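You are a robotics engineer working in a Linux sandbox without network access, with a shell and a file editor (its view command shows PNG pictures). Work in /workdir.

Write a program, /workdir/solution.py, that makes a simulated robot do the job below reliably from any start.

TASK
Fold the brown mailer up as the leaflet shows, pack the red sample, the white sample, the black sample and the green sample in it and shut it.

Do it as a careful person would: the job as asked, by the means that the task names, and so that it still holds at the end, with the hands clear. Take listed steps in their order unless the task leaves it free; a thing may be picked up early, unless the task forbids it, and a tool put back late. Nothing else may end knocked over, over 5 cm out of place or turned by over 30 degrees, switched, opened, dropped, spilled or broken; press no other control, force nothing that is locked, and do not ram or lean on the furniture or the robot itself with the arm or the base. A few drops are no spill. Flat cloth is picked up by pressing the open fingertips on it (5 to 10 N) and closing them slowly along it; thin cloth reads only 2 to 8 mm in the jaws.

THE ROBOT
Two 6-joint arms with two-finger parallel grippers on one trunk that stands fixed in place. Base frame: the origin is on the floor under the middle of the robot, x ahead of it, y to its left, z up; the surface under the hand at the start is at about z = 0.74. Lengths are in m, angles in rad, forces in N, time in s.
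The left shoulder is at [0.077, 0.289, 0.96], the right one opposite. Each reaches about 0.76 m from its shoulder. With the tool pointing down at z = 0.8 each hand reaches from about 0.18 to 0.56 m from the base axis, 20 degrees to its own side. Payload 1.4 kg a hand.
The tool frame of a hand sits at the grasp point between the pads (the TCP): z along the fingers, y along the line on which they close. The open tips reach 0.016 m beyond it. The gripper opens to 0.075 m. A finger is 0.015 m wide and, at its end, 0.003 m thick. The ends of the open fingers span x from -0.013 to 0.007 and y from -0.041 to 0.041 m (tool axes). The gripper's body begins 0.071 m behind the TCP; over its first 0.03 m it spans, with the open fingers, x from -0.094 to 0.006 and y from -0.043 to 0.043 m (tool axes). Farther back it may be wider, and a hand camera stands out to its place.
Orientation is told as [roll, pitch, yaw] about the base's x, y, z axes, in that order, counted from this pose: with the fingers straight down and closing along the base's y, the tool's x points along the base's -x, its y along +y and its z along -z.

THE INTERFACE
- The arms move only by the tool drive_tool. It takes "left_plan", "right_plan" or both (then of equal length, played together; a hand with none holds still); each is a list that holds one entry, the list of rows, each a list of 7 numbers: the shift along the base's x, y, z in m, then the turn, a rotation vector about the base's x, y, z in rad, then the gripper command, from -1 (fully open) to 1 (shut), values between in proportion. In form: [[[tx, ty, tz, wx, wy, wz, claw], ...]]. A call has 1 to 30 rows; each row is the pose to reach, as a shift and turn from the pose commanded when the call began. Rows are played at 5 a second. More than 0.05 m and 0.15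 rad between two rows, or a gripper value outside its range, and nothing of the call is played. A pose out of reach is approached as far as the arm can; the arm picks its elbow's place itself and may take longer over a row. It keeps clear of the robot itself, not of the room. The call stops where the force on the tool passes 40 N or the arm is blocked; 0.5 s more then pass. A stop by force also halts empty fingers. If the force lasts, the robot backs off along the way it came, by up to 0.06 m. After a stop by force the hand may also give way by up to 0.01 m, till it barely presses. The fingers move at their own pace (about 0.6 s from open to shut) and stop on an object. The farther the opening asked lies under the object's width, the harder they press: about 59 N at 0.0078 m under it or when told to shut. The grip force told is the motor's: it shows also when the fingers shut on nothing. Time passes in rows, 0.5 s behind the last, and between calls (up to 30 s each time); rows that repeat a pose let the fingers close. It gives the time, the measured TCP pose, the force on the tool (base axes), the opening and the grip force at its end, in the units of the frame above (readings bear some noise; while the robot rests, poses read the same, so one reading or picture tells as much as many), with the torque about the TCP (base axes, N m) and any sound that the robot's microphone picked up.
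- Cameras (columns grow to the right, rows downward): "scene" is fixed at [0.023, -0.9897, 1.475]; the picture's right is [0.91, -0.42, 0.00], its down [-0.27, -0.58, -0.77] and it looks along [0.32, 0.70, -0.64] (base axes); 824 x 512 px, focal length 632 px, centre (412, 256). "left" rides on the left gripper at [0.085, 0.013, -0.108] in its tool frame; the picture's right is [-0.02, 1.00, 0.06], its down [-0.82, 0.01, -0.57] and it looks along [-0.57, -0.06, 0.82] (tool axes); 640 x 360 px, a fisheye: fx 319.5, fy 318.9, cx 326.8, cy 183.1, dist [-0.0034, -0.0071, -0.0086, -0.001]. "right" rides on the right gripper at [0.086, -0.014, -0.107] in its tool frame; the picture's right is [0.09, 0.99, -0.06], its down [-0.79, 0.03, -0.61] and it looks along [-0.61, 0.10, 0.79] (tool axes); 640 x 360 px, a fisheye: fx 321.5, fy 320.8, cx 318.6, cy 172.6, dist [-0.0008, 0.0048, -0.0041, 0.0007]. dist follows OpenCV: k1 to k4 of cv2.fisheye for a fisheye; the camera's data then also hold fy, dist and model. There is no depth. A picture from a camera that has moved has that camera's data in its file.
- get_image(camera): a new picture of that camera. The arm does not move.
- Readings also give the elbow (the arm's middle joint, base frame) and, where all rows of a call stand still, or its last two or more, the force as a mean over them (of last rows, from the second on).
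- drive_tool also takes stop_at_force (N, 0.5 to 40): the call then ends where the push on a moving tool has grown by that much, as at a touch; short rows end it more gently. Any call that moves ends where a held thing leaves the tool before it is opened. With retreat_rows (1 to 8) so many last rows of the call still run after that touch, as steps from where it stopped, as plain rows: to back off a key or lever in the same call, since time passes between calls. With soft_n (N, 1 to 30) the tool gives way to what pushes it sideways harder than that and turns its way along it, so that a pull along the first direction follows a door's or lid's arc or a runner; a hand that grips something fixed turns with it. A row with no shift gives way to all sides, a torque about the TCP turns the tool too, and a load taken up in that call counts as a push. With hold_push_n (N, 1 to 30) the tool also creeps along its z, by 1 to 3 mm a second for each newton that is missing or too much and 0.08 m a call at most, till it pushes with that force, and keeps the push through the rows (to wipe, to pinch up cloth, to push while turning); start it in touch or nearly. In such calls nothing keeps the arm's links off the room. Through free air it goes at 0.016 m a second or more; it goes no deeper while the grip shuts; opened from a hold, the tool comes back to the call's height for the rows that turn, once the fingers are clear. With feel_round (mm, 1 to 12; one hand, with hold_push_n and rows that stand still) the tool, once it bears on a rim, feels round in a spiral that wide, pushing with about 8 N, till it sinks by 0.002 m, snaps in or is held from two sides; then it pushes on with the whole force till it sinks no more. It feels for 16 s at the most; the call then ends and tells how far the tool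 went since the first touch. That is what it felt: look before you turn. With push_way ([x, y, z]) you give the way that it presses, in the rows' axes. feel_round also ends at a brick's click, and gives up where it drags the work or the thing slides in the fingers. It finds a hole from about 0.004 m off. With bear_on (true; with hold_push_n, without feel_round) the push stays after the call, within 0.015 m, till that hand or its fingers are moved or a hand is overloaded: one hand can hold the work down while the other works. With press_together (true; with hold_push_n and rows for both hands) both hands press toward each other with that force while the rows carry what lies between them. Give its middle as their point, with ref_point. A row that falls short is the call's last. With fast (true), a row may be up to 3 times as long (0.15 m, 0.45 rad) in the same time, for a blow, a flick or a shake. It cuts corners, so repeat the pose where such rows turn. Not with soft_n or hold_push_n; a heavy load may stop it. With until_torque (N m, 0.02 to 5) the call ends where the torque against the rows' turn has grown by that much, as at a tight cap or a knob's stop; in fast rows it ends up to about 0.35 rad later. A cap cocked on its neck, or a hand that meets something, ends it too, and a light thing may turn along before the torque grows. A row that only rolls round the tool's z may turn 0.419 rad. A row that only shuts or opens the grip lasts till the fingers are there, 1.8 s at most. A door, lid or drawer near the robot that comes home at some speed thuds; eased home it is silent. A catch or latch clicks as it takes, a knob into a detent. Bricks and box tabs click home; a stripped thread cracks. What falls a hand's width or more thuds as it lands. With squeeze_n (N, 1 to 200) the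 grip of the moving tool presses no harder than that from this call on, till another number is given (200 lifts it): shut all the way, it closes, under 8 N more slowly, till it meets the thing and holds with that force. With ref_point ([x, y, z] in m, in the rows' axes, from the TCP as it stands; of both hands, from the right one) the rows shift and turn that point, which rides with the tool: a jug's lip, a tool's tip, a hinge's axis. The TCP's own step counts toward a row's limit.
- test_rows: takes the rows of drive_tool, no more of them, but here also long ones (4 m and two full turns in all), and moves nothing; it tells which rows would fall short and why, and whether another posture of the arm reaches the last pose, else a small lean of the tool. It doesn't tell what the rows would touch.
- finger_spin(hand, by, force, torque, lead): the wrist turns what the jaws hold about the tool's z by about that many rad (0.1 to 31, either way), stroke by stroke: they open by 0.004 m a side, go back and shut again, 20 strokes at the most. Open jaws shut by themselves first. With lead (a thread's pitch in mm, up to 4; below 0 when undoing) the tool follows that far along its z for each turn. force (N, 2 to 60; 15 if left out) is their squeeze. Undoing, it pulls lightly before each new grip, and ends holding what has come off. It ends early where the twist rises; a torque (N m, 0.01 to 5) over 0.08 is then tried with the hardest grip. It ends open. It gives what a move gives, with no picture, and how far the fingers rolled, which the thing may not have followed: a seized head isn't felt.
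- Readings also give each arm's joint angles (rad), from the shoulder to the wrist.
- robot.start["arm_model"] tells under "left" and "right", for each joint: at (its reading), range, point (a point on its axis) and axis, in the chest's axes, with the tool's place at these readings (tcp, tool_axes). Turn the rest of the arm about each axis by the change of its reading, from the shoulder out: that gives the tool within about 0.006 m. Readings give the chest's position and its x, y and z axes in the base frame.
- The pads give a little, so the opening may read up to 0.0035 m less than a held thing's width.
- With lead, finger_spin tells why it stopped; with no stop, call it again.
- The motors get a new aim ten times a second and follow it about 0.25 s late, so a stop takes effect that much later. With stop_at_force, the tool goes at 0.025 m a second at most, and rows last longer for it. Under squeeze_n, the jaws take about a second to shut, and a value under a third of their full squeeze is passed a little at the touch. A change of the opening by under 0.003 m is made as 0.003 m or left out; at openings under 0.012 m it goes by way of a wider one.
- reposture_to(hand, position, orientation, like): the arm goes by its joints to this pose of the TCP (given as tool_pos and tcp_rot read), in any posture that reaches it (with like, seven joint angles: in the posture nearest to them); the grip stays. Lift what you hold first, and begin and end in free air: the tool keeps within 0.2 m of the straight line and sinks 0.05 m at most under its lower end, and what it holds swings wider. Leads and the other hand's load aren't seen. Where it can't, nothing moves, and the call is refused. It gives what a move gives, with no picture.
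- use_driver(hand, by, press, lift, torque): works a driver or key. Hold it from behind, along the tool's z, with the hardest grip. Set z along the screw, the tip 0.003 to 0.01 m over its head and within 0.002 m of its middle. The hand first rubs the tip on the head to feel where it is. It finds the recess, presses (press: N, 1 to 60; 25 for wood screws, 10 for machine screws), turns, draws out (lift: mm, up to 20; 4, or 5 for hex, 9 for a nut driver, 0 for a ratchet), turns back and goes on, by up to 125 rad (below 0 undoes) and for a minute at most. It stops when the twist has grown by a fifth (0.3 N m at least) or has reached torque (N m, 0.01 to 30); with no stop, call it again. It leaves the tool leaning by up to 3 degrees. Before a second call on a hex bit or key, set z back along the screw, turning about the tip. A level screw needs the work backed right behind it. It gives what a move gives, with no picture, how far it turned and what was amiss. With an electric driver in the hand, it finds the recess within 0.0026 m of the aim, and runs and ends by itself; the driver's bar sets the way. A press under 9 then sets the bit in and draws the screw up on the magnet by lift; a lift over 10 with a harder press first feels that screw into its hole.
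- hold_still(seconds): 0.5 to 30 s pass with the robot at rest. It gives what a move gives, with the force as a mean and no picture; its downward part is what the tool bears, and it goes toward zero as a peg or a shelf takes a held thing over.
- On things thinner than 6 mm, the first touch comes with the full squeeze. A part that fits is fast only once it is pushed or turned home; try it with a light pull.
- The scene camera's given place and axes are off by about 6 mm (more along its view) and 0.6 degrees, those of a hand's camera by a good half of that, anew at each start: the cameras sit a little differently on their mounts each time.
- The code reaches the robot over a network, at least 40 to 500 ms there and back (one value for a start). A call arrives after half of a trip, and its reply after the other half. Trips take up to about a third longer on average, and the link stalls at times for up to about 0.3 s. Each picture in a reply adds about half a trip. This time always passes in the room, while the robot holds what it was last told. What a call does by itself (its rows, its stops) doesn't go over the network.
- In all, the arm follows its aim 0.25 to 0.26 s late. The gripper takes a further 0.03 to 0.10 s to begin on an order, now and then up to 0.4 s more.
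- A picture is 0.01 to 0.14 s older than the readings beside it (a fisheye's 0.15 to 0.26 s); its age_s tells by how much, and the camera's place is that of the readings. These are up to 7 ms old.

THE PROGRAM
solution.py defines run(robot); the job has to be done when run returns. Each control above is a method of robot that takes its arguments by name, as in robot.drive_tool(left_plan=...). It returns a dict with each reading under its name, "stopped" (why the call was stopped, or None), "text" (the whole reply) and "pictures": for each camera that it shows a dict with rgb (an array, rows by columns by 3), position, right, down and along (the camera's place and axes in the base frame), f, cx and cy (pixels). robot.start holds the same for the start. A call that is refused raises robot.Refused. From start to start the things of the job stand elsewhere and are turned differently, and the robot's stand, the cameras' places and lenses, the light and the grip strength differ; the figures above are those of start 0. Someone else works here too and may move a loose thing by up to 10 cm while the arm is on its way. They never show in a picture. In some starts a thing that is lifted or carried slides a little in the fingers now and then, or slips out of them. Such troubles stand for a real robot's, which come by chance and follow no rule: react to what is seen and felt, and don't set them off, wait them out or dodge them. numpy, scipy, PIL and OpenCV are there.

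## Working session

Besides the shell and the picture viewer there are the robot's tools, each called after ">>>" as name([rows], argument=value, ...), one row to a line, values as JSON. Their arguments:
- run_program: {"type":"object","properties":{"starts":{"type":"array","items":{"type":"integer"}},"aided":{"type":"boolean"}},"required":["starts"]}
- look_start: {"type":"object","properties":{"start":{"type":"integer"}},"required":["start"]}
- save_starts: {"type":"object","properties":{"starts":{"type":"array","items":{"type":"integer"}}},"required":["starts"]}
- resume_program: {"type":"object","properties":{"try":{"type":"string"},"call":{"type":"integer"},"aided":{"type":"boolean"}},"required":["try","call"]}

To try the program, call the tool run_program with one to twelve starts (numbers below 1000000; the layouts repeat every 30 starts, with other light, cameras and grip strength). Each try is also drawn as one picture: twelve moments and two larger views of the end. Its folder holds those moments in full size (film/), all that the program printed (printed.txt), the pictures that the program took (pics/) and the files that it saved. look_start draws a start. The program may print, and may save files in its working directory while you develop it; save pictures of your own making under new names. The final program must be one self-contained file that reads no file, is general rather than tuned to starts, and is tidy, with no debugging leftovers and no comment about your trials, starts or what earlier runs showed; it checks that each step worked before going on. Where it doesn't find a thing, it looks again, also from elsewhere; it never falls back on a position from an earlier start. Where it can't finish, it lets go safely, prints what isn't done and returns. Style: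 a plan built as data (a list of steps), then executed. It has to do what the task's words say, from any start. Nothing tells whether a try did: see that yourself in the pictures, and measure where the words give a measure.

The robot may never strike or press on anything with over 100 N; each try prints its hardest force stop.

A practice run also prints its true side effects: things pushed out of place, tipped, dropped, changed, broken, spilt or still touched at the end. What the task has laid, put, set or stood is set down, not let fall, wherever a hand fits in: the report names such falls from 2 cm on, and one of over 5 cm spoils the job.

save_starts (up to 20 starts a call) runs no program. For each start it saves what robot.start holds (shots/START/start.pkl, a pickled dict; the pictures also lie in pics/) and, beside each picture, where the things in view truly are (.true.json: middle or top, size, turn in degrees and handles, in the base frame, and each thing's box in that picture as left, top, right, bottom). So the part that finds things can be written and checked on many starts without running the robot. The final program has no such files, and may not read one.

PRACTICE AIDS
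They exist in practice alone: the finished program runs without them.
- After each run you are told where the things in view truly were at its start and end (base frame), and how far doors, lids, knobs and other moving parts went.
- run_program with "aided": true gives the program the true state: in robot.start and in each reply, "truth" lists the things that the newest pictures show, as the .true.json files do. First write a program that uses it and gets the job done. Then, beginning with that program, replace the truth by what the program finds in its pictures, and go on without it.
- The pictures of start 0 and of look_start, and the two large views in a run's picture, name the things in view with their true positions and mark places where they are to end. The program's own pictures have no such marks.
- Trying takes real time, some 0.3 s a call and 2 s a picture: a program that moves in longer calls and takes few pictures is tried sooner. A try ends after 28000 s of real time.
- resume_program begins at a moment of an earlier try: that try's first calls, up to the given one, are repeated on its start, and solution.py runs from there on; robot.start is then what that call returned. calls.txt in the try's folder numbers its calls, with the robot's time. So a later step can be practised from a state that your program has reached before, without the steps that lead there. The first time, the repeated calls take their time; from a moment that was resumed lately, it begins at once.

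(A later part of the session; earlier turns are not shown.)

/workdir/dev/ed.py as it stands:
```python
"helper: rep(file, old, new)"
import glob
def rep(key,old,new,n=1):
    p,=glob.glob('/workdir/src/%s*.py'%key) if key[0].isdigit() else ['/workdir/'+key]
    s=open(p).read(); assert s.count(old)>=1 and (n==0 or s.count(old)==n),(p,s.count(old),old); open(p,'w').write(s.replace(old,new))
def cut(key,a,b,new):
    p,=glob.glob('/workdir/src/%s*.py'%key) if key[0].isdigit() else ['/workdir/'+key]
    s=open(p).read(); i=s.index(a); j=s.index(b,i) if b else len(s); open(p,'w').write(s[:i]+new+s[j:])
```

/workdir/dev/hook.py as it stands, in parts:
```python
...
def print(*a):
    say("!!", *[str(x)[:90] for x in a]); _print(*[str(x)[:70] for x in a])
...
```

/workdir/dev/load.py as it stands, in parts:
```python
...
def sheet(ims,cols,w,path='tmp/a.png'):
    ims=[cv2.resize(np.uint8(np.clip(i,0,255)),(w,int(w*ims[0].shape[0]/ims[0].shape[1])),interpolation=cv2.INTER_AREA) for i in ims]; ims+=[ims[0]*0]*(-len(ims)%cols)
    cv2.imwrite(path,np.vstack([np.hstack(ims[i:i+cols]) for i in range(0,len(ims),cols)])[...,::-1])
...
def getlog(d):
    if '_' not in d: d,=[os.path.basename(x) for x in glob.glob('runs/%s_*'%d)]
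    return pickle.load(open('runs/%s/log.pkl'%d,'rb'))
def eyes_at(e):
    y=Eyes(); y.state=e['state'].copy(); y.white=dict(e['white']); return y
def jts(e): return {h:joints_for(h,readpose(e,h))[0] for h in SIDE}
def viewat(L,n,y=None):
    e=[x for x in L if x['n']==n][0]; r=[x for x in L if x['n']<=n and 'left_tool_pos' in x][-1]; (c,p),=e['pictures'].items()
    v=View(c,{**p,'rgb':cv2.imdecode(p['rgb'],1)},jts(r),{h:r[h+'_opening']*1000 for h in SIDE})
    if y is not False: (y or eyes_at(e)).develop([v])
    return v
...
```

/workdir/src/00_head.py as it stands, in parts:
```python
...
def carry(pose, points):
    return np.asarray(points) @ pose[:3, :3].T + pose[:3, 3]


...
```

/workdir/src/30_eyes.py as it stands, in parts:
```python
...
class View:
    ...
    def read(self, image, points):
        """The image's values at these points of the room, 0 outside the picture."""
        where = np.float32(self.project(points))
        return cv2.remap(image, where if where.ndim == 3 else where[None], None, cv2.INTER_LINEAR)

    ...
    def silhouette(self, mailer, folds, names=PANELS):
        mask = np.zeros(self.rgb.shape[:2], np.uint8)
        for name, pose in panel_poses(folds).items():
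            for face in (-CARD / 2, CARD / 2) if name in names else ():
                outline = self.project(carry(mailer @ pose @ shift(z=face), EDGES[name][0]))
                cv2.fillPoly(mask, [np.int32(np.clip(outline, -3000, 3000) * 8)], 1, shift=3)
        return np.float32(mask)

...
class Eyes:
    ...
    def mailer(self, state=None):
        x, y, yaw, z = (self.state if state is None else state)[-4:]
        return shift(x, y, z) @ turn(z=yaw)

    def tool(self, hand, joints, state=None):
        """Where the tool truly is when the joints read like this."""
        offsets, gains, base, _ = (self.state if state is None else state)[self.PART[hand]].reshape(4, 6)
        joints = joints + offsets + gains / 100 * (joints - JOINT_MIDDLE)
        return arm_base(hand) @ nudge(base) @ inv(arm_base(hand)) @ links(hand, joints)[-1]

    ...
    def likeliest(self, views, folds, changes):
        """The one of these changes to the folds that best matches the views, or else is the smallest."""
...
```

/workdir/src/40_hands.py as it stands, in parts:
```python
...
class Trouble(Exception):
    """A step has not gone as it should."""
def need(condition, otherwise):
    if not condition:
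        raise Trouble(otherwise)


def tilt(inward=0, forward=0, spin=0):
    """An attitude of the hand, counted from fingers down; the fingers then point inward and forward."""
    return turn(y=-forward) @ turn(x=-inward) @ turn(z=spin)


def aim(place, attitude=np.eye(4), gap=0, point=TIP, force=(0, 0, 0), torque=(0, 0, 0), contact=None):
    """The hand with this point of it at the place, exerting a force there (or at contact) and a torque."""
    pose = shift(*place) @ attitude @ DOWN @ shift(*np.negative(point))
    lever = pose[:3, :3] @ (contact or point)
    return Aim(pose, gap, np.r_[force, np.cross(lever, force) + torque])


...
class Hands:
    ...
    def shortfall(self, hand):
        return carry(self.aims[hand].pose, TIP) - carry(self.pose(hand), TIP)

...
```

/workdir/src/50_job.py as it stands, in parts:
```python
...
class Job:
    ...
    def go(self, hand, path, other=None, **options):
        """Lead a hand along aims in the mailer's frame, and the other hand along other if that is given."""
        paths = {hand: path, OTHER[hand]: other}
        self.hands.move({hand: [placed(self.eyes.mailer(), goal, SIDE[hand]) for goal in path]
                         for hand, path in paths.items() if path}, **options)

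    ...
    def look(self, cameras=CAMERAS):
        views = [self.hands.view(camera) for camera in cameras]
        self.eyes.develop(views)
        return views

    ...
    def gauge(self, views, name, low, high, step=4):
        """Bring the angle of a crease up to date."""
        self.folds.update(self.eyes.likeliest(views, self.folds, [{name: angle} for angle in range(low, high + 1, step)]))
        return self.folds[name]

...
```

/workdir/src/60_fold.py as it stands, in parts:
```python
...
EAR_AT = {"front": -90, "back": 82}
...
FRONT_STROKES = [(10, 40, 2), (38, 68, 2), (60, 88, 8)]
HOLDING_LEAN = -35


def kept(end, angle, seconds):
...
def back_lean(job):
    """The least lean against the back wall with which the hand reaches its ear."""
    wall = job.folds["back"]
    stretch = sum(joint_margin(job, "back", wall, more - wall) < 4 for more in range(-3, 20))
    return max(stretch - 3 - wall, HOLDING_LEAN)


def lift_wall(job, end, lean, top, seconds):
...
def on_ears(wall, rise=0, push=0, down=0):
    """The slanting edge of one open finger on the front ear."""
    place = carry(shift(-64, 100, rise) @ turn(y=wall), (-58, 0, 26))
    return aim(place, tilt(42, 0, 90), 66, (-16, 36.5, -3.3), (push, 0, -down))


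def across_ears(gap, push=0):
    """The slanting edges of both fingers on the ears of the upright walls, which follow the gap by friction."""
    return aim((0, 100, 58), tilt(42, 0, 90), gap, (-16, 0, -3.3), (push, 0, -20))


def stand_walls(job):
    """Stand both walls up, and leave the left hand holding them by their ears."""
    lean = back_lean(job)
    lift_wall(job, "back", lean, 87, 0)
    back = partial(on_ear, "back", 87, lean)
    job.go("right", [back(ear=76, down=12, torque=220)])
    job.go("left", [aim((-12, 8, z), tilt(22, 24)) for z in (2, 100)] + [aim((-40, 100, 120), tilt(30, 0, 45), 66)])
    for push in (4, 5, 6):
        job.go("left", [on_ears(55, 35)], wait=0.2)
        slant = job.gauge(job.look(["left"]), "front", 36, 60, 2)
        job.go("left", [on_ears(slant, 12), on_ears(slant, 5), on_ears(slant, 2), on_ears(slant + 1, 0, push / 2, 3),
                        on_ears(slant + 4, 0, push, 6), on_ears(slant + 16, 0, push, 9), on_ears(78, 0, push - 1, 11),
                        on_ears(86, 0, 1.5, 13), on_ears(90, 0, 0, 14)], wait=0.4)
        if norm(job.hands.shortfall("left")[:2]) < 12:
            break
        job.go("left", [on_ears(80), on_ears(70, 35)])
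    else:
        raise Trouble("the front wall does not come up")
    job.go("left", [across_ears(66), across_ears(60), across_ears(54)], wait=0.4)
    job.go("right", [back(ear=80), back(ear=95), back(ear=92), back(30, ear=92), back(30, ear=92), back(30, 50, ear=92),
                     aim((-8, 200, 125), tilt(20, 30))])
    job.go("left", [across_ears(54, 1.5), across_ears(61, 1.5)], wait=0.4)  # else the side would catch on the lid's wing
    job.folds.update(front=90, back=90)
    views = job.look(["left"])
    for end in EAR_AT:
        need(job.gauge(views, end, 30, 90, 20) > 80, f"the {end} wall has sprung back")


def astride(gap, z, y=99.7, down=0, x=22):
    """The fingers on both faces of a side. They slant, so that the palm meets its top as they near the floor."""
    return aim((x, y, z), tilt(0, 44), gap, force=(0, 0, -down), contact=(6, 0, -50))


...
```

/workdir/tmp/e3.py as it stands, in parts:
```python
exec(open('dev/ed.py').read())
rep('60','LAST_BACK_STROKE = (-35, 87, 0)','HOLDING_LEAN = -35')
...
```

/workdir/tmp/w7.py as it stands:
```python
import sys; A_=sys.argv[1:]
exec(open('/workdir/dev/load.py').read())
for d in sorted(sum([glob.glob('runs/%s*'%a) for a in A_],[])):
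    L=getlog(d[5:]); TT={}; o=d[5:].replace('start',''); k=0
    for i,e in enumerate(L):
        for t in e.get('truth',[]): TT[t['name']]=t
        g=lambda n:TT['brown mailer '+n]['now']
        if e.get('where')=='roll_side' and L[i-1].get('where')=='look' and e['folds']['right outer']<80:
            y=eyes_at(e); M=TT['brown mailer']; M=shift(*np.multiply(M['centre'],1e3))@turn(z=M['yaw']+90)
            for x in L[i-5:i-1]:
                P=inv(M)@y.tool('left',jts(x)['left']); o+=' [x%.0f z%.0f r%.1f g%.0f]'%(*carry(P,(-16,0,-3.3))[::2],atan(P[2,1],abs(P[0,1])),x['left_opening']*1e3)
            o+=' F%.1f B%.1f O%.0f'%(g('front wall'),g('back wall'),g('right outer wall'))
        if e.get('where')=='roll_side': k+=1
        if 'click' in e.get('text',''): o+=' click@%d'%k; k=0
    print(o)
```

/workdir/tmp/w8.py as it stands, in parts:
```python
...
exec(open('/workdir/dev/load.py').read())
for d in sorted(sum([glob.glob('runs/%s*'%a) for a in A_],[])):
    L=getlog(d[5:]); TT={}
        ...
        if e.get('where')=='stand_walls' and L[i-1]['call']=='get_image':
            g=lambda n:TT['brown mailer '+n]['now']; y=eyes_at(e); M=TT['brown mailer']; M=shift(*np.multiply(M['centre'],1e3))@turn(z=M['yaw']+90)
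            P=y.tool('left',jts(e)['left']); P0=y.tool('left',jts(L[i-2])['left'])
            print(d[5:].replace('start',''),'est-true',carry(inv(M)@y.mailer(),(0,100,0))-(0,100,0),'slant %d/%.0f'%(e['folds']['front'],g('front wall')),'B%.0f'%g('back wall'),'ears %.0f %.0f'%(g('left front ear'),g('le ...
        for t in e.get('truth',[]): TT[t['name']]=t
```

```bash
cd /workdir; cat src/50_job.py src/80_plan.py; wc src/*
```

```text
# ---------------------------------------------------------------- the job and what is known about it

CAMERAS = ("left", "right", "scene")
HOME = aim((260, 270, 930), gap=WIDEST)
LOOKOUT = aim((-70, 125, 170), tilt(0, 8, -10), WIDEST)
SURVEY = [aim(place, tilt(*attitude), WIDEST) for place, attitude in (
    ((250, 300, 970), (0, 0, 0)), ((260, 100, 970), (0, 0, 0)), ((400, 170, 950), (0, 0, 60)),
    ((350, 150, 880), (40, 0, 85)), ((330, 100, 860), (25, 0, 0)), ((380, 200, 940), (0, 0, -80)))]
SEARCH = [HOME, aim((400, 260, 920), tilt(0, 10, 30), WIDEST), aim((330, 200, 930), tilt(0, 15, -40), WIDEST)]
CLOSE_UPS = [aim(place, tilt(*attitude), WIDEST) for place, attitude in (
    ((-20, 160, 70), (45, 5, 0)), ((20, 130, 110), (55, 0, 88)), ((-70, 130, 60), (0, 0, 0)),
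    ((0, 130, 50), (-10, 27, 0)), ((-10, 170, 130), (25, 5, -75)))]
ANYWHERE = grid(np.arange(170, 760, 14), np.arange(-640, 641, 14), np.arange(0, 180, 45))
NEARBY = grid(range(-24, 25, 8), range(-24, 25, 8), range(-24, 25, 12))


class Job:
    def __init__(self, robot):
        self.eyes = Eyes()
        self.hands = Hands(robot, self.eyes)
        self.folds = dict.fromkeys(PANELS, 0)
        self.samples, self.packed, self.upturned = {}, {}, {}
        self.table = self.route = self.berth = None

    def go(self, hand, path, other=None, **options):
        """Lead a hand along aims in the mailer's frame, and the other hand along other if that is given."""
        paths = {hand: path, OTHER[hand]: other}
        self.hands.move({hand: [placed(self.eyes.mailer(), goal, SIDE[hand]) for goal in path]
                         for hand, path in paths.items() if path}, **options)

    def visit(self, goal, frame=None, hands=SIDE):
        """Swing the hands through free air to an aim in a frame, the mailer's unless one is given."""
        frame = self.eyes.mailer() if frame is None else frame
        pressing = {hand: self.hands.aims[hand] for hand in hands if self.hands.aims[hand].wrench.any()}
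        if pressing:
            self.hands.move({hand: [Aim(shift(z=rise) @ goal.pose, goal.gap, np.zeros(6)) for rise in (0, 5, 15, 60)]
                             for hand, goal in pressing.items()})
        self.hands.move({hand: self.hands.swing(hand, placed(frame, goal, SIDE[hand])) for hand in hands}, 220, 0.2)

    def look(self, cameras=CAMERAS):
        views = [self.hands.view(camera) for camera in cameras]
        self.eyes.develop(views)
        return views

    def locate(self, views, panels=PANELS):
        """Bring the mailer's place up to date by the outline of these panels."""
        before = self.eyes.spot
        share = self.eyes.fit(views, self.folds, panels)
        if share < 0.55:
            first = self.eyes.spot
            for view in views:
                view.slack = np.zeros(6)
            self.eyes.develop(views)
            around = before + grid(np.arange(-120, 121, 20), np.arange(-120, 121, 20), np.arange(-40, 41, 10))
            self.eyes.state[Eyes.SPOT] = self.eyes.seek(views, self.folds, around, (10, 10, 5))[0]
            again = self.eyes.fit(views, self.folds, panels, (30, 20, 12, 8, 5, 3, 3))
            if again < max(share, 0.3):
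                self.eyes.state[Eyes.SPOT] = first if share > 0.3 else before
            need(max(share, again) > 0.3, "the mailer was not seen")

    def inspect(self, shapes=({},)):
        """Look at the box from the lookout. Bring its place up to date, and its folds by the likeliest of the shapes."""
        self.visit(LOOKOUT)
        views = self.look()
        self.folds.update(self.eyes.likeliest(views, self.folds, shapes))
        self.locate(views, BODY)
        self.folds.update(self.eyes.likeliest(views, self.folds, shapes))
        return views

    def nearer_hand(self, spot):
        return "left" if spot[1] > self.berth[1] else "right"

    def gauge(self, views, name, low, high, step=4):
        """Bring the angle of a crease up to date."""
        self.folds.update(self.eyes.likeliest(views, self.folds, [{name: angle} for angle in range(low, high + 1, step)]))
        return self.folds[name]

    def spy(self, views, colour, spots=ANYWHERE, step=(6, 6, 18)):
        """Note where a sample lies on the table, either way up, if the views show it near one of the spots."""
        self.samples.pop(colour, None)
        spot, match = find_sample(views, colour, self.eyes.table, spots, step)
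        if match > (0.29 if colour == "white" else 0.15):
            self.samples[colour], self.upturned[colour] = spot, False
        elif self.table:
            views = [view.without(view.silhouette(self.eyes.mailer(), self.folds)) for view in views]
            free = np.minimum(self.table.room(spots), self.table.inset(spots))
            spot, match = find_upturned(views, self.eyes.table, spots[free >= min(free.max(), 10)], step)
            if match > 0.5:
                self.samples[colour], self.upturned[colour] = spot, True
        return colour in self.samples

    def spy_closely(self, hand, colour, spot):
        """As spy, with the camera of a hand that hovers over the spot, and in the light that is there."""
        views = self.look([hand])
        around = grid(range(-60, 61, 5), range(-60, 61, 5), [self.eyes.table])
        views[0].balance(palest(views, lay_out(spot, around)[0], 60))
        return self.spy(views, colour, spot + NEARBY, (4, 4, 8))

    def holds_card(self, hand, name):
        need(0.7 < self.hands.gap(hand) < 6, f"the {name} is not in the fingers")

    def let_go(self):
        """Stop pressing, open, draw the fingers out and go home, as far as each of that can be done."""
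        slack = {hand: Aim(self.hands.pose(hand), goal.gap, np.zeros(6)) for hand, goal in self.hands.aims.items()}
        loose = {hand: goal._replace(gap=max(goal.gap, min(self.hands.gap(hand) + 30, WIDEST)))
                 for hand, goal in slack.items()}
        with suppress(Trouble):
            self.hands.move({hand: [slack[hand]] + [loose[hand]] * 3 for hand in SIDE}, squeeze=FULL_SQUEEZE)
        for hand, goal in loose.items():
            poses = [goal.pose @ shift(z=-back) for back in (0, 20, 50, 80, 110)]
            poses = [goal.pose] + [pose for pose in poses if self.eyes.joints(hand, pose)[1] > -15]
            poses.append(shift(z=max(self.eyes.table + 130 - poses[-1][2, 3], 0)) @ poses[-1])
            with suppress(Trouble):
                self.hands.move({hand: [goal._replace(pose=pose) for pose in poses]}, 100)
        for hand in SIDE:
            with suppress(Trouble):
                self.visit(HOME, np.eye(4), [hand])


# ---------------------------------------------------------------- finding things


def survey(job):
    """Find the flat blank and the samples, learn the arms' errors and map the table."""
    eyes, views = job.eyes, []
    for goal in SURVEY:
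        job.visit(goal, np.eye(4))
        views += [job.hands.view(camera) for camera in (SIDE if views else CAMERAS)]
    eyes.fit_mounts(views)
    eyes.develop(views)
    places = np.arange(220, 620, 30), np.arange(-300, 301, 30)
    guesses = [eyes.seek(views, {}, grid(*places, np.arange(yaw, yaw + 60, 15)), (15, 15, 7))
               for yaw in range(-150, 180, 60)]
    for spot, _ in sorted(guesses, key=lambda guess: -guess[1]):
        eyes.state[Eyes.SPOT] = *spot[:2], wrap(spot[2])
        if eyes.fit(views, {}, spans=(40, 30, 20, 12, 8, 5, 3, 3), learn=True) > 0.6:
            break
    else:
        raise Trouble("the flat mailer was not seen")
    for colour in COLOURS:
        job.spy(views, colour)
    take_stock(job)
    job.table = Table(views, eyes.mailer(), list(job.samples.values()))


def take_stock(job):
    """Look all over the table, from one place after another, for the samples whose place is not known."""
    views = []
    missing = [colour for colour in COLOURS if colour not in {**job.samples, **job.packed}]
    for goal in SEARCH:
        if missing:
            job.visit(goal, np.eye(4))
            views += job.look()
            missing = [colour for colour in missing if not job.spy(views, colour)]
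    need(not missing, f"the {' and the '.join(missing)} sample cannot be seen")


# ---------------------------------------------------------------- the plan

Step = namedtuple("Step", "name act check arguments", defaults=[None, ()])
TRIES = 6


def make_plan():
    plan = [Step("find the mailer and the samples", survey),
            Step("move samples out of the way", make_room),
            Step("slide the mailer between the hands", slide_blank),
            Step("look at the mailer closely", calibrate)]
    for hand in SIDE:
        plan += [Step(f"fold the {hand} {end} ear", fold_ear, ear_stands, (hand, end)) for end in EAR_AT]
        plan += [Step(f"curl the {hand} side", curl_side, side_curls, (hand,))]
    plan += [Step("stand the walls up and lock the right side", lock_first_side, partial(side_stands, "right")),
             Step("lock the left side", lock_second_side, partial(side_stands, "left")),
             Step("set the box straight for packing", berth_box)]
    plan += [Step(f"pack the {colour} sample", pack, is_packed, (colour,)) for colour in COLOURS]
    return plan + [Step("set the box straight for shutting", berth_box),
                   Step("fold the wings and the flap", crease_lid, lid_creased),
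                   Step("shut the lid", shut_lid, lid_is_shut)]


def carry_out(job, step):
    """Do a step and check it. After trouble let go, see how things stand and try again."""
    for attempt in range(TRIES):
        try:
            if not (attempt and step.check and step.check(job, *step.arguments)):
                step.act(job, *step.arguments)
                need(not step.check or step.check(job, *step.arguments), "it does not look done")
            return True
        except Trouble as trouble:
            print(f"{step.name}: {trouble}")
            job.let_go()
    return False


def run(robot):
    job, plan = Job(robot), make_plan()
    for index, step in enumerate(plan):
        if not carry_out(job, step):
            print("Not done:", "; ".join(step.name for step in plan[index:]))
            return
    print("The mailer is folded, packed and shut.")
  102   434  3025 src/00_head.py
   85   553  3843 src/10_arm.py
   73   451  3672 src/20_mailer.py
  293  1948 16122 src/30_eyes.py
  151  1197  8928 src/35_table.py
  162   924  8110 src/40_hands.py
  157   956  8191 src/50_job.py
  176  1140  8694 src/55_carry.py
  124   821  6383 src/57_slide.py
  278  1780 13166 src/60_fold.py
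  134   835  6466 src/70_lid.py
   44   227  2045 src/80_plan.py
 1779 11266 88645 total
```

```bash
cd /workdir; sed -i 's/for x in L\[i-5:i-1\]:/for x in [x for x in L[i-5:i-1] if "left_tcp_rot" in x]:/' tmp/w7.py; python tmp/w7.py 08 090 2>&1 | cut -c1-200
```

```text
080_4 [x1 z63 r-2.2 g66] [x1 z63 r-1.5 g62] [x1 z63 r-0.7 g62] F87.7 B85.1 O21 [x1 z62 r-1.7 g66] [x2 z61 r-1.3 g61] [x2 z62 r-0.9 g61] F89.8 B86.8 O25 [x-0 z62 r-1.9 g66] [x0 z61 r-1.6 g62] [x0 z61 r
081_4
082_4
083_4 [x-1 z63 r-1.9 g65] [x-1 z63 r-1.7 g62] [x-2 z63 r-1.0 g62] F86.9 B84.9 O91 [x1 z62 r-2.1 g66] [x2 z62 r-1.5 g62] [x2 z62 r-1.2 g62] F89.6 B86.4 O90 [x-0 z62 r-0.9 g66] [x1 z60 r-0.6 g61] [x1 z6
084_33 [x2 z62 r-1.3 g66] [x2 z59 r-1.0 g62] [x2 z59 r-1.0 g62] F91.2 B89.5 O90 click@4
084_34 [x8 z64 r-2.0 g66] [x8 z63 r-1.9 g62] [x9 z63 r-2.0 g62] F88.5 B89.7 O90 click@4
084_35 [x1 z63 r-1.5 g66] [x-0 z61 r-0.5 g62] [x-0 z61 r-0.6 g62] F91.2 B89.8 O90 click@4 click@7
084_37 [x-0 z61 r-1.1 g66] [x-2 z59 r-0.4 g63] [x-3 z59 r0.1 g61] F91.2 B90.9 O90 click@4 click@16
084_48 [x2 z63 r-1.3 g66] [x2 z61 r-1.0 g62] [x2 z61 r-1.0 g62] F91.2 B88.9 O90 click@4 click@7
084_51 [x6 z63 r-2.0 g66] [x6 z62 r-1.7 g63] [x5 z62 r-1.5 g62] F91.2 B90.4 O90 click@4 click@16
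084_53 [x2 z61 r-1.1 g66] [x0 z60 r-0.3 g62] [x-0 z60 r-0.0 g62] F91.2 B90.7 O90 click@7 click@7
084_56 [x2 z62 r-1.3 g66] [x2 z60 r-0.9 g62] [x2 z60 r-0.9 g62] F91.2 B89.2 O90 click@4 click@9
084_58 [x5 z63 r-2.5 g66] [x4 z61 r-1.6 g63] [x3 z61 r-1.4 g62] F91.2 B88.2 O90 click@4 click@5
084_59 [x1 z62 r-1.4 g66] [x1 z60 r-1.1 g62] [x1 z60 r-1.1 g62] F91.2 B89.8 O90 click@4 click@19
085_30 [x4 z61 r-1.0 g66] [x2 z59 r-0.3 g63] [x2 z59 r-0.2 g62] F92.1 B89.8 O90 click@4 click@5
085_31 [x3 z61 r-2.4 g66] [x3 z59 r-2.0 g63] [x2 z59 r-1.4 g61] F91.8 B89.3 O90 click@4 click@5
085_36 [x0 z61 r-0.8 g66] [x-2 z59 r0.1 g64] [x-2 z58 r0.5 g62] F92.1 B91.3 O89
085_43 [x2 z67 r-2.7 g66] [x2 z65 r-2.6 g62] [x2 z65 r-2.4 g62] F90.6 B83.9 O90 click@4 click@5
085_44 [x5 z63 r-2.0 g66] [x5 z62 r-1.7 g62] [x5 z62 r-1.9 g61] F92.1 B89.2 O89 click@4 click@5
085_45 [x5 z58 r-2.3 g66] [x3 z55 r-0.5 g63] [x3 z55 r-0.5 g62] F92.1 B92.1 O0 [x1 z62 r-1.0 g66] [x1 z60 r-0.2 g62] [x1 z60 r0.2 g62] F91.3 B90.4 O-0 [x5 z61 r-1.6 g66] [x5 z59 r-0.9 g62] [x5 z59 r-1
085_46 [x-2 z62 r-1.0 g66] [x-1 z61 r-0.2 g62] [x-2 z61 r0.1 g61] F90.6 B89.4 O90 click@4 click@5
085_50 [x2 z63 r-1.2 g66] [x-0 z61 r-0.2 g63] [x-0 z61 r-0.1 g62] F92.1 B90.0 O90 click@4 click@6
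085_55 [x2 z63 r-0.5 g66] [x1 z61 r-0.2 g62] [x1 z61 r-0.2 g62] F90.4 B88.4 O90 click@4 click@5
085_63 [x2 z61 r-1.2 g66] [x1 z59 r-0.7 g62] [x1 z59 r-0.6 g62] F92.1 B89.7 O90 click@4 click@5
085_64 [x6 z63 r-1.9 g66] [x5 z62 r-1.4 g63] [x5 z62 r-1.1 g62] F92.1 B90.3 O90 click@4 click@5
085_83 [x0 z62 r-1.3 g66] [x0 z61 r-0.9 g62] [x0 z61 r-1.0 g62] F92.0 B88.7 O90 click@4 click@5
086_36 click@0
087_46 [x4 z63 r-3.2 g66] [x4 z61 r-2.6 g63] [x3 z61 r-2.4 g62] F92.1 B88.1 O90 click@4 click@4
088_46 [x-1 z61 r-0.8 g66] [x-2 z60 r0.1 g63] [x-2 z60 r0.1 g63] F92.1 B92.1 O81
089_46 [x2 z61 r-1.3 g66] [x0 z59 r-0.0 g55] [x-0 z59 r-0.0 g55] [x1 z61 r-0.5 g60] F90.0 B88.9 O85 click@4 click@4
090_100 [x-0 z59 r-0.8 g66] [x0 z57 r-0.4 g56] [x0 z57 r-0.4 g55] [x2 z59 r-1.1 g60] F90.3 B88.6 O90 click@4 click@4
090_101 [x2 z62 r-1.6 g66] [x-0 z60 r-0.1 g54] [x-1 z60 r0.2 g54] [x1 z62 r-0.9 g60] F90.0 B87.7 O90 click@5 click@6
090_102 [x1 z61 r-0.8 g66] [x0 z58 r0.1 g54] [x0 z58 r0.2 g54] [x2 z60 r-0.1 g61] F88.9 B87.8 O90 click@5 click@6
090_103 [x-2 z65 r-2.3 g66] [x1 z64 r-2.0 g54] [x1 z64 r-1.6 g54] [x1 z65 r-1.5 g60] F88.0 B84.3 O90 click@4 click@4
090_104 [x7 z62 r-1.9 g66] [x7 z60 r-1.9 g54] [x7 z60 r-2.0 g54] [x9 z62 r-2.7 g61] F82.9 B84.9 O90 click@9 click@6
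090_105 [x3 z64 r-2.3 g66] [x4 z61 r-2.2 g54] [x4 z61 r-2.0 g53] [x8 z64 r-3.0 g61] F79.9 B82.0 O90
090_106 [x6 z61 r-1.4 g65] [x5 z60 r-1.2 g53] [x5 z60 r-1.4 g53] [x8 z61 r-2.4 g60] F84.4 B86.1 O90 click@5 click@9
090_107 [x-2 z62 r-0.8 g66] [x-5 z60 r0.6 g55] [x-6 z60 r1.0 g54] [x-5 z61 r0.9 g60] F88.8 B89.2 O90 click@4 click@4
090_108 [x1 z62 r-1.0 g66] [x-3 z60 r0.3 g55] [x-3 z60 r0.6 g54] [x-2 z62 r0.5 g61] F88.4 B88.6 O90 click@4 click@4
090_109 [x7 z62 r-1.9 g66] [x8 z60 r-2.5 g53] [x9 z60 r-2.8 g53] [x13 z61 r-4.1 g61] F80.8 B81.4 O91
090_110 [x1 z63 r-1.7 g66] [x-1 z61 r-0.5 g55] [x-1 z61 r-0.1 g54] [x-0 z63 r-0.1 g60] F89.0 B89.1 O90 click@8 click@6
090_111 [x8 z63 r-2.0 g66] [x12 z61 r-3.3 g54] [x12 z61 r-3.4 g54] [x17 z63 r-5.0 g60] F81.4 B82.5 O90
```

```bash
cd /workdir; cat dev/load.py; sed -n '/def likeliest/,/^    def [a-z]*(/p' src/30_eyes.py; sed -n '/def seek/,/def likeliest/p' src/30_eyes.py | head -60; python - <<'E'
exec(open('/workdir/dev/load.py').read())
for r in ('090_start111','090_start109','090_start105','090_start100','090_start106','090_start103'):
    L=getlog(r); print(r,[(i,e['call'][:5],e.get('where')) for i,e in enumerate(L) if e.get('where') in('stand_walls',) or (e.get('where')=='look' and L[i-1].get('where')=='stand_walls')][:14], sorted(pickle.load(open('runs/%s/states.pkl'%r,'rb'))))
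E
```

```text
import sys,glob,pickle,time,os
os.chdir('/workdir')
for f in sorted(glob.glob('/workdir/src/[0-9]*.py')): exec(compile(open(f).read(),f,'exec'))
np.set_printoptions(precision=1,suppress=True,linewidth=200)
def readpose(d,h):
    r,p,y=np.degrees(d[h+'_tcp_rot']); return shift(*np.multiply(d[h+'_tool_pos'],1000))@turn(z=y)@turn(y=p)@turn(x=r)@DOWN
def oldviews(path):
    L=pickle.load(open(path+'/log.pkl','rb')); V=[]; T={}
    for d in L:
        for t in d.get('truth',[]): T[t['name']]=t
        if d['tag']=='pic':
            for c,p in d['pictures'].items(): V.append(View(c,p,{h:joints_for(h,readpose(d,h))[0] for h in SIDE},{h:d[h+'_opening']*1000 for h in SIDE}))
    return V,T
def sheet(ims,cols,w,path='tmp/a.png'):
    ims=[cv2.resize(np.uint8(np.clip(i,0,255)),(w,int(w*ims[0].shape[0]/ims[0].shape[1])),interpolation=cv2.INTER_AREA) for i in ims]; ims+=[ims[0]*0]*(-len(ims)%cols)
    cv2.imwrite(path,np.vstack([np.hstack(ims[i:i+cols]) for i in range(0,len(ims),cols)])[...,::-1])
SURV=(1,2,4,7,9,12,15,16,19,20,24,25)
def surveyed(s):
    V,T=oldviews(f'runs/049_start{s}'); e=Eyes(); e.state,e.doubt,sl=pickle.load(open(f'tmp/s{s}.pkl','rb'))
    for v,x in zip(V,sl): v.slack=x
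    e.develop(V); return V,T,e
def getlog(d):
    if '_' not in d: d,=[os.path.basename(x) for x in glob.glob('runs/%s_*'%d)]
    return pickle.load(open('runs/%s/log.pkl'%d,'rb'))
def eyes_at(e):
    y=Eyes(); y.state=e['state'].copy(); y.white=dict(e['white']); return y
def jts(e): return {h:joints_for(h,readpose(e,h))[0] for h in SIDE}
def viewat(L,n,y=None):
    e=[x for x in L if x['n']==n][0]; r=[x for x in L if x['n']<=n and 'left_tool_pos' in x][-1]; (c,p),=e['pictures'].items()
    v=View(c,{**p,'rgb':cv2.imdecode(p['rgb'],1)},jts(r),{h:r[h+'_opening']*1000 for h in SIDE})
    if y is not False: (y or eyes_at(e)).develop([v])
    return v
def truthat(L,n):
    T={}
    for e in L:
        if e['n']<=n:
            for t in e.get('truth',[]): T[t['name']]=t
    return T
def jobat(d,n):
    if '_' not in d: d,=[os.path.basename(x) for x in glob.glob('runs/%s_*'%d)]
    dd,e,h,t=pickle.loads(pickle.load(open('runs/%s/states.pkl'%d,'rb'))[n][1]); j=Job.__new__(Job); vars(j).update(dd); j.eyes=Eyes(); vars(j.eyes).update(e)
    j.hands=Hands.__new__(Hands); h['aims']={k:Aim(*v) for k,v in h['aims'].items()}; vars(j.hands).update(h); j.hands.eyes=j.eyes
    if t: j.table=Table.__new__(Table); vars(j.table).update(t); j.table.distances=np.float64(j.table.distances)
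    return j
    def likeliest(self, views, folds, changes):
        """The one of these changes to the folds that best matches the views, or else is the smallest."""
        def match(angles):
            shapes = (view.silhouette(self.mailer(), {**folds, **angles}) for view in views)
            return (sum(np.vdot(shape, view.card) for shape, view in zip(shapes, views))
                    - 4 * sum(abs(angle - folds[name]) for name, angle in angles.items()))

        return max(changes, key=match)


    def seek(self, views, folds, spots, step):
        """The spot, near one of these, where the mailer's shape best matches the brown in the views."""
        inside, outside = card_points(folds, 33), grid(np.arange(-180, 370, 26), np.arange(-286, 287, 26), [0])
        away = cKDTree(card_points(folds, 8)[:, :2]).query(outside[:, :2])[0]
        outside = outside[(away > 12) & (away < 45)]

        def score(some):
            on, off = (lay_out(some, points + (0, 0, self.table)) for points in (inside, outside))
            return sum(view.read(view.card, on).sum(1) - view.read(view.brown, off).sum(1) for view in views)

        return climb(score, spots, step, 4)

    def fit(self, views, folds, names=PANELS, spans=(16, 10, 6, 4, 3), learn=False):
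        """Fit the mailer's outline to the views; with learn, fit the errors of the arms as well.

        Returns the share of the outline in view that was found where it should be.
        """
        free = np.arange(len(self.state)) if learn else self.SPOT
        start, doubt = self.state.copy(), self.doubt.copy()
        doubt[self.SPOT, self.SPOT] += np.square([30, 30, 10])
        looseness = np.diag(1 / np.square([1.2, 1.2, 1.2, 0.25, 0.25, 0.25]))
        for span in spans:
            weight = inv(doubt)
            pull = weight @ (start - self.state)
            terms, hits, wanted = [], 0, 0
            for view in views:
                view.pose = self.camera(view, self.state) @ nudge(view.slack)
                points, spots, outward = view.outline(self.mailer(), folds, names)
                miss, found = view.card_edges(spots, outward, span)
                local = carry(inv(view.pose) @ self.mailer(), points)
                by_camera = slopes(lambda six: (view.pixels(carry(inv(nudge(six)), local)) * outward).sum(1),
                                   np.zeros(6), range(6))
                back = inv(self.camera(view, self.state)) @ self.mailer()
                by_state = slopes(lambda state: change(np.eye(4), back @ inv(self.mailer(state)) @ self.camera(view, state)),
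                                  self.state, np.intersect1d(free, [*self.PART[view.camera], *self.SPOT, self.HEIGHT]))
                trust = by_camera.T * found / ((span / 4) ** 2 + miss ** 2)
                stiff = trust @ by_camera
                push = trust @ miss + stiff @ view.slack
                give = inv(stiff + looseness * (1 if view.camera in SIDE else 400))
                weight += by_state.T @ (stiff - stiff @ give @ stiff) @ by_state
                pull += by_state.T @ (push - stiff @ give @ push)
                terms.append((give @ push, give @ stiff @ by_state))
                hits += np.sum(found & (abs(miss) < 1.5))
                wanted += np.sum(profile(view.clear, spots, outward, [-4, 4]).min(1) > 0.9)
            step = np.zeros(len(start))
            step[free] = solve(weight[np.ix_(free, free)], pull[free])
            self.state += step
            for view, (slack, relief) in zip(views, terms):
                view.slack = slack - relief @ step
        share = hits / max(wanted, 60)
        if learn and share > 0.6:
            self.doubt = inv(weight)
        elif learn:
            self.state = start
        self.develop(views)
        return share

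    def likeliest(self, views, folds, changes):
090_start111 [(166, 'drive', 'stand_walls'), (167, 'drive', 'stand_walls'), (168, 'drive', 'stand_walls'), (169, 'get_i', 'look'), (170, 'drive', 'stand_walls'), (171, 'drive', 'stand_walls'), (172, 'drive', 'stand_walls'), (173, 'drive', 'stand_walls'), (174, 'get_i', 'look')] [2, 21, 43, 64, 82, 92, 98, 104, 115, 137, 143, 239]
090_start109 [(171, 'drive', 'stand_walls'), (172, 'drive', 'stand_walls'), (173, 'drive', 'stand_walls'), (174, 'get_i', 'look'), (175, 'drive', 'stand_walls'), (176, 'drive', 'stand_walls'), (177, 'drive', 'stand_walls'), (178, 'drive', 'stand_walls'), (179, 'get_i', 'look')] [2, 21, 43, 85, 103, 113, 119, 125, 136, 142, 148, 244]
090_start105 [(132, 'drive', 'stand_walls'), (133, 'drive', 'stand_walls'), (134, 'drive', 'stand_walls'), (135, 'get_i', 'look'), (136, 'drive', 'stand_walls'), (137, 'drive', 'stand_walls'), (138, 'drive', 'stand_walls'), (139, 'drive', 'stand_walls'), (140, 'get_i', 'look')] [2, 21, 32, 46, 64, 74, 80, 86, 97, 103, 109, 205]
090_start100 [(125, 'drive', 'stand_walls'), (126, 'drive', 'stand_walls'), (127, 'drive', 'stand_walls'), (128, 'get_i', 'look'), (129, 'drive', 'stand_walls'), (130, 'drive', 'stand_walls'), (131, 'drive', 'stand_walls'), (132, 'drive', 'stand_walls'), (133, 'get_i', 'look')] [2, 21, 32, 39, 57, 67, 73, 79, 90, 96, 102, 143, 155, 163, 192, 221, 250, 279, 287, 310, 325]
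090_start106 [(153, 'drive', 'stand_walls'), (154, 'drive', 'stand_walls'), (155, 'drive', 'stand_walls'), (156, 'get_i', 'look'), (157, 'drive', 'stand_walls'), (158, 'drive', 'stand_walls'), (159, 'drive', 'stand_walls'), (160, 'drive', 'stand_walls'), (161, 'get_i', 'look')] [2, 21, 54, 61, 79, 89, 95, 101, 112, 118, 124, 174, 189, 197, 226, 255, 285, 314, 337, 354]
090_start103 [(139, 'drive', 'stand_walls'), (140, 'drive', 'stand_walls'), (141, 'drive', 'stand_walls'), (142, 'get_i', 'look'), (143, 'drive', 'stand_walls'), (144, 'drive', 'stand_walls'), (145, 'drive', 'stand_walls'), (146, 'drive', 'stand_walls'), (147, 'get_i', 'look')] [2, 21, 32, 53, 71, 81, 87, 93, 104, 110, 116, 157, 169, 198, 227, 256, 285, 293, 316, 333]
```

```bash
cd /workdir; cat > tmp/w9.py <<'E'
import sys; A_=sys.argv[1:]
exec(open('/workdir/dev/load.py').read())
ims=[]
for d in sorted(sum([glob.glob('runs/%s*'%a) for a in A_],[])):
    L=getlog(d[5:]); TT={}; o=d[5:].replace('start',''); k=0
    for i,e in enumerate(L):
        for t in e.get('truth',[]): TT[t['name']]=t
        g=lambda n:TT['brown mailer '+n]['now']
        if e.get('where')=='look' and L[i-1].get('where')=='stand_walls' and k<2:
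            k+=1
            y=eyes_at(e); v=viewat(L,e['n'],y); f=dict(e['folds']); f['back']=88
            if k==1: f['front']=46
            F=y.likeliest([v],f,[{'front':a} for a in (range(36,60) if f['front']<60 else range(76,96))])
            B=y.likeliest([v],f,[{'back':a} for a in np.arange(78,97,1.0)])
            seen=[t['name'][13:] for t in e['truth'] if 'wall' in t['name'] and t['name'][13:17] in('back','fron') or t['name'].endswith('lid')]
            o+=' | F %d/%.1f B %.1f/%.1f lid %.1f %s'%(F['front'],g('front wall'),B['back'],g('back wall'),g('lid'),seen)
            if len(ims)<6:
                im=cv2.imdecode(list(e['pictures'].values())[0]['rgb'],1).copy()
                s=v.silhouette(y.mailer(),{**f,'front':g('front wall'),'back':g('back wall')})
                s=cv2.resize(np.uint8(s>0),im.shape[1::-1],interpolation=0); cs,_=cv2.findContours(s,cv2.RETR_LIST,cv2.CHAIN_APPROX_NONE); cv2.drawContours(im,cs,-1,(255,0,0),1); ims.append(im)
    print(o)
sheet(ims,2,640)
E
python tmp/w9.py 090 088 089
```

```text
088_46 | F 47/44.1 B 90.0/91.2 lid -0.0 ['back wall'] | F 95/92.1 B 90.0/92.1 lid -1.3 ['back wall', 'front wall', 'lid']
089_46 | F 47/44.3 B 91.0/91.7 lid 0.0 ['back wall'] | F 94/90.0 B 86.0/88.9 lid -0.2 ['back wall', 'front wall', 'lid']
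090_100 | F 51/48.1 B 91.0/92.1 lid -0.1 ['back wall'] | F 93/90.3 B 85.0/88.6 lid -0.2 ['back wall', 'front wall', 'lid']
090_101 | F 51/49.4 B 85.0/88.8 lid 0.1 ['back wall'] | F 94/90.0 B 86.0/87.7 lid 0.0 ['back wall', 'front wall', 'lid']
090_102 | F 44/44.5 B 89.0/89.0 lid 0.0 ['back wall'] | F 91/88.9 B 90.0/87.8 lid 0.2 ['back wall', 'front wall', 'lid']
090_103 | F 42/43.5 B 80.0/85.7 lid -0.0 ['back wall'] | F 91/88.0 B 84.0/84.3 lid 0.2 ['back wall', 'front wall', 'lid']
090_104 | F 50/45.5 B 88.0/88.7 lid 0.0 ['back wall'] | F 85/82.9 B 86.0/84.9 lid 0.1 ['back wall', 'lid', 'front wall']
090_105 | F 51/48.5 B 83.0/86.9 lid -0.0 ['back wall'] | F 82/79.9 B 81.0/82.0 lid -0.4 ['back wall', 'lid', 'front wall']
090_106 | F 48/44.5 B 88.0/91.5 lid 0.1 ['back wall'] | F 87/84.4 B 85.0/86.1 lid -0.2 ['back wall', 'lid', 'front wall']
090_107 | F 48/49.2 B 87.0/89.5 lid -0.0 ['back wall'] | F 91/88.8 B 89.0/89.2 lid 0.1 ['front wall', 'back wall', 'lid']
090_108 | F 48/46.4 B 88.0/90.0 lid 0.1 ['back wall'] | F 93/88.4 B 88.0/88.6 lid -0.1 ['front wall', 'back wall', 'lid']
090_109 | F 52/48.3 B 84.0/88.5 lid 0.0 ['back wall'] | F 82/80.8 B 79.0/81.4 lid -0.3 ['back wall', 'lid', 'front wall']
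090_110 | F 46/45.9 B 85.0/88.4 lid 0.0 ['back wall'] | F 92/89.0 B 88.0/89.1 lid 0.0 ['back wall', 'front wall', 'lid']
090_111 | F 49/44.9 B 88.0/89.4 lid -0.0 ['back wall'] | F 85/81.4 B 88.0/82.5 lid 0.3 ['back wall', 'lid', 'front wall']
```

View /workdir/tmp/a.png

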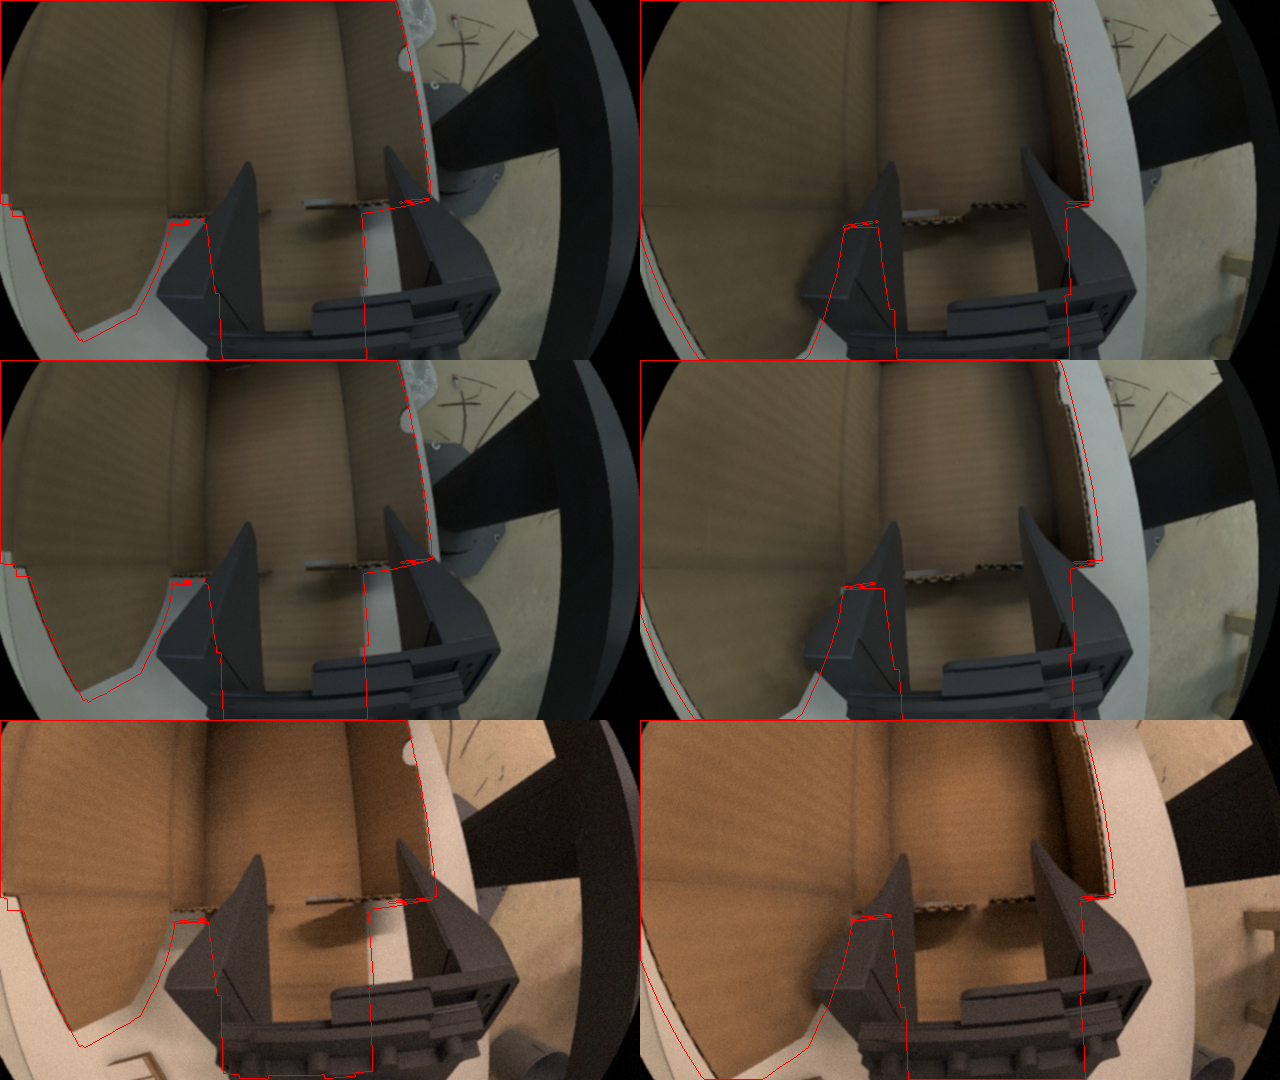

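```bash
cd /workdir; python - <<'E'
exec(open('dev/ed.py').read())
cut('60','def across_ears','def astride','''def across_ears(gap):
    """The slanting edges of both fingers on the ears of the upright walls, which follow the gap by friction."""
    return aim((0, 100, 58), tilt(42, 0, 90), gap, (-16, 0, -3.3), (0, 0, -20))


def stand_walls(job):
    """Stand both walls up, and leave the left hand holding them by their ears."""
    lean = back_lean(job)
    lift_wall(job, "back", lean, HOLDING_ANGLE, 0)
    back = partial(on_ear, "back", HOLDING_ANGLE, lean)
    job.go("right", [back(ear=76, down=12, torque=220)])
    job.go("left", [aim((-12, 8, z), tilt(22, 24)) for z in (2, 100)] + [aim((-40, 100, 120), tilt(30, 0, 45), 66)])
    for push in (4, 5, 6):
        job.go("left", [on_ears(55, 35)], wait=0.2)
        slant = job.gauge(job.look(["left"]), "front", 36, 60, 1) - 2
        job.go("left", [on_ears(slant, 12), on_ears(slant, 5), on_ears(slant, 2), on_ears(slant + 1, 0, push / 2, 3),
                        on_ears(slant + 4, 0, push, 6), on_ears(slant + 16, 0, push - 0.5, 8.5),
                        on_ears(78, 0, push - 2, 10), on_ears(86, 0, 0.5, 11), on_ears(90, 0, 0, 13)], wait=0.4)
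        if norm(job.hands.shortfall("left")[:2]) < 12:
            break
        job.go("left", [on_ears(80), on_ears(70, 35)])
    else:
        raise Trouble("the front wall does not come up")
    job.go("left", [across_ears(66), across_ears(62)], wait=0.4)
    job.go("right", [back(ear=80), back(ear=95), back(ear=92), back(30, ear=92), back(30, ear=92), back(30, 50, ear=92),
                     aim((-8, 200, 125), tilt(20, 30))])
    job.folds.update(front=90, back=90)
    views = job.look(["left"])
    for end in EAR_AT:
        need(job.gauge(views, end, 30, 90, 20) > 80, f"the {end} wall has sprung back")


''')
rep('60','HOLDING_LEAN = -35\n','''HOLDING_LEAN = -35
HOLDING_ANGLE = 85  # of the back wall; if it leans inward, the side catches on the lid's wing
''')
E
sed -n '/^def across_ears/,/^def astride/p' src/60_fold.py | head -5
for r in 085_start43 085_start45 085_start46; do python - <<E
exec(open('/workdir/dev/load.py').read())
L=getlog('$r'); TT={}
for i,e in enumerate(L):
    for t in e.get('truth',[]): TT[t['name']]=t
    if e.get('where')=='stand_walls' and L[i-1]['call']=='get_image':
        g=lambda n:TT['brown mailer '+n]['now']; y=eyes_at(e); P=y.tool('left',jts(e)['left'])
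        print('$r',i,e['folds']['front'],carry(inv(y.mailer())@P,(-16,0,-3.3)),g('front wall'),g('back wall'), y.spot)
E
done
```

```text
def across_ears(gap):
    """The slanting edges of both fingers on the ears of the upright walls, which follow the gap by friction."""
    return aim((0, 100, 58), tilt(42, 0, 90), gap, (-16, 0, -3.3), (0, 0, -20))


085_start43 125 46 [-33.3  97.   60.5] 59.0 86.7 [403.   -0.6  -0. ]
085_start43 129 48 [-30.8  96.8  60.6] 59.1 86.7 [403.   -0.6  -0. ]
085_start43 133 52 [-22.8  97.5  63.7] 59.4 86.7 [403.   -0.6  -0. ]
085_start43 153 52 [  5.4 100.1  63.2] 46.7 83.2 [397.1  -3.   -2.9]
085_start45 136 50 [-31.9  97.2  61.4] 59.9 86.7 [384.5  -4.4  -1.7]
085_start45 140 60 [-28.8 100.2  59.8] 61.4 86.7 [384.5  -4.4  -1.7]
085_start45 144 60 [ -5.1 101.3  61.9] 78.0 86.5 [384.5  -4.4  -1.7]
085_start45 166 54 [-18.   97.7  65.1] 48.5 92.1 [395.5  -2.3  -5.4]
085_start45 170 56 [  8.4 101.   60.7] 48.5 92.1 [395.5  -2.3  -5.4]
085_start45 206 52 [ -1.3 102.5  59.9] 53.5 89.4 [397.   -4.7  -6.3]
085_start45 242 54 [  3.5 101.8  59.9] 53.5 89.4 [396.1  -3.3  -6.4]
085_start46 176 50 [-42.8  95.4  60.4] 43.4 78.6 [397.8  72.6   6.4]
085_start46 180 52 [-41.5  96.   60.9] 43.5 78.5 [397.8  72.6   6.4]
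085_start46 184 52 [-33.4  94.6  63. ] 44.4 78.5 [397.8  72.6   6.4]
085_start46 208 44 [-6.6 98.2 61.8] 49.6 87.9 [398.8  70.7   4. ]
```

```bash
cd /workdir; python - <<'E'
exec(open('dev/ed.py').read())
rep('60','"front", 36, 60, 1) - 2','"front", 36, 60, 1) - 1')
rep('60','''on_ears(slant + 16, 0, push - 0.5, 8.5),
                        on_ears(78, 0, push - 2, 10), on_ears(86, 0, 0.5, 11), on_ears(90, 0, 0, 13)], wait=0.4)''','''on_ears(slant + 16, 0, push, 9), on_ears(78, 0, push - 1, 11),
                        on_ears(86, 0, 1.5, 13), on_ears(90, 0, 0, 14)], wait=0.4)''')
E
dev/build from=090_start111:143 last=11; cat dev/build
```

```text
resume runs/090_start111 143 step 10
#!/usr/bin/env python
"build [final] [last=N] [first=N] [from=RUNDIR:CALL] [extra.py ...]"
import sys,glob,pickle,zlib,base64,os
os.chdir('/workdir'); A=dict(a.split('=') for a in sys.argv[1:] if '=' in a)
s=''.join(open(f).read() for f in sorted(glob.glob('src/[0-9]*.py')))
if 'final' not in sys.argv:
    blob,first,n=None,0,0
    if 'from' in A:
        d,n=A['from'].split(':'); n=int(n); d,=glob.glob('runs/%s*'%d) if '_' not in d else ['runs/'+d]; first,b=pickle.load(open(d+'/states.pkl','rb'))[n]; blob=base64.b64encode(zlib.compress(b)).decode(); print('resume',d,n,'step',first)
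    s+='\n_BLOB,_FIRST,_LAST,_N0=%r,%d,%s,%d\n'%(blob,int(A.get('first',first)),int(A['last'])+1 if 'last' in A else None,n)+open('dev/hook.py').read()+''.join(open(a).read() for a in sys.argv[1:] if a.endswith('.py'))
compile(s,'solution.py','exec'); open('solution.py','w').write(s)
```

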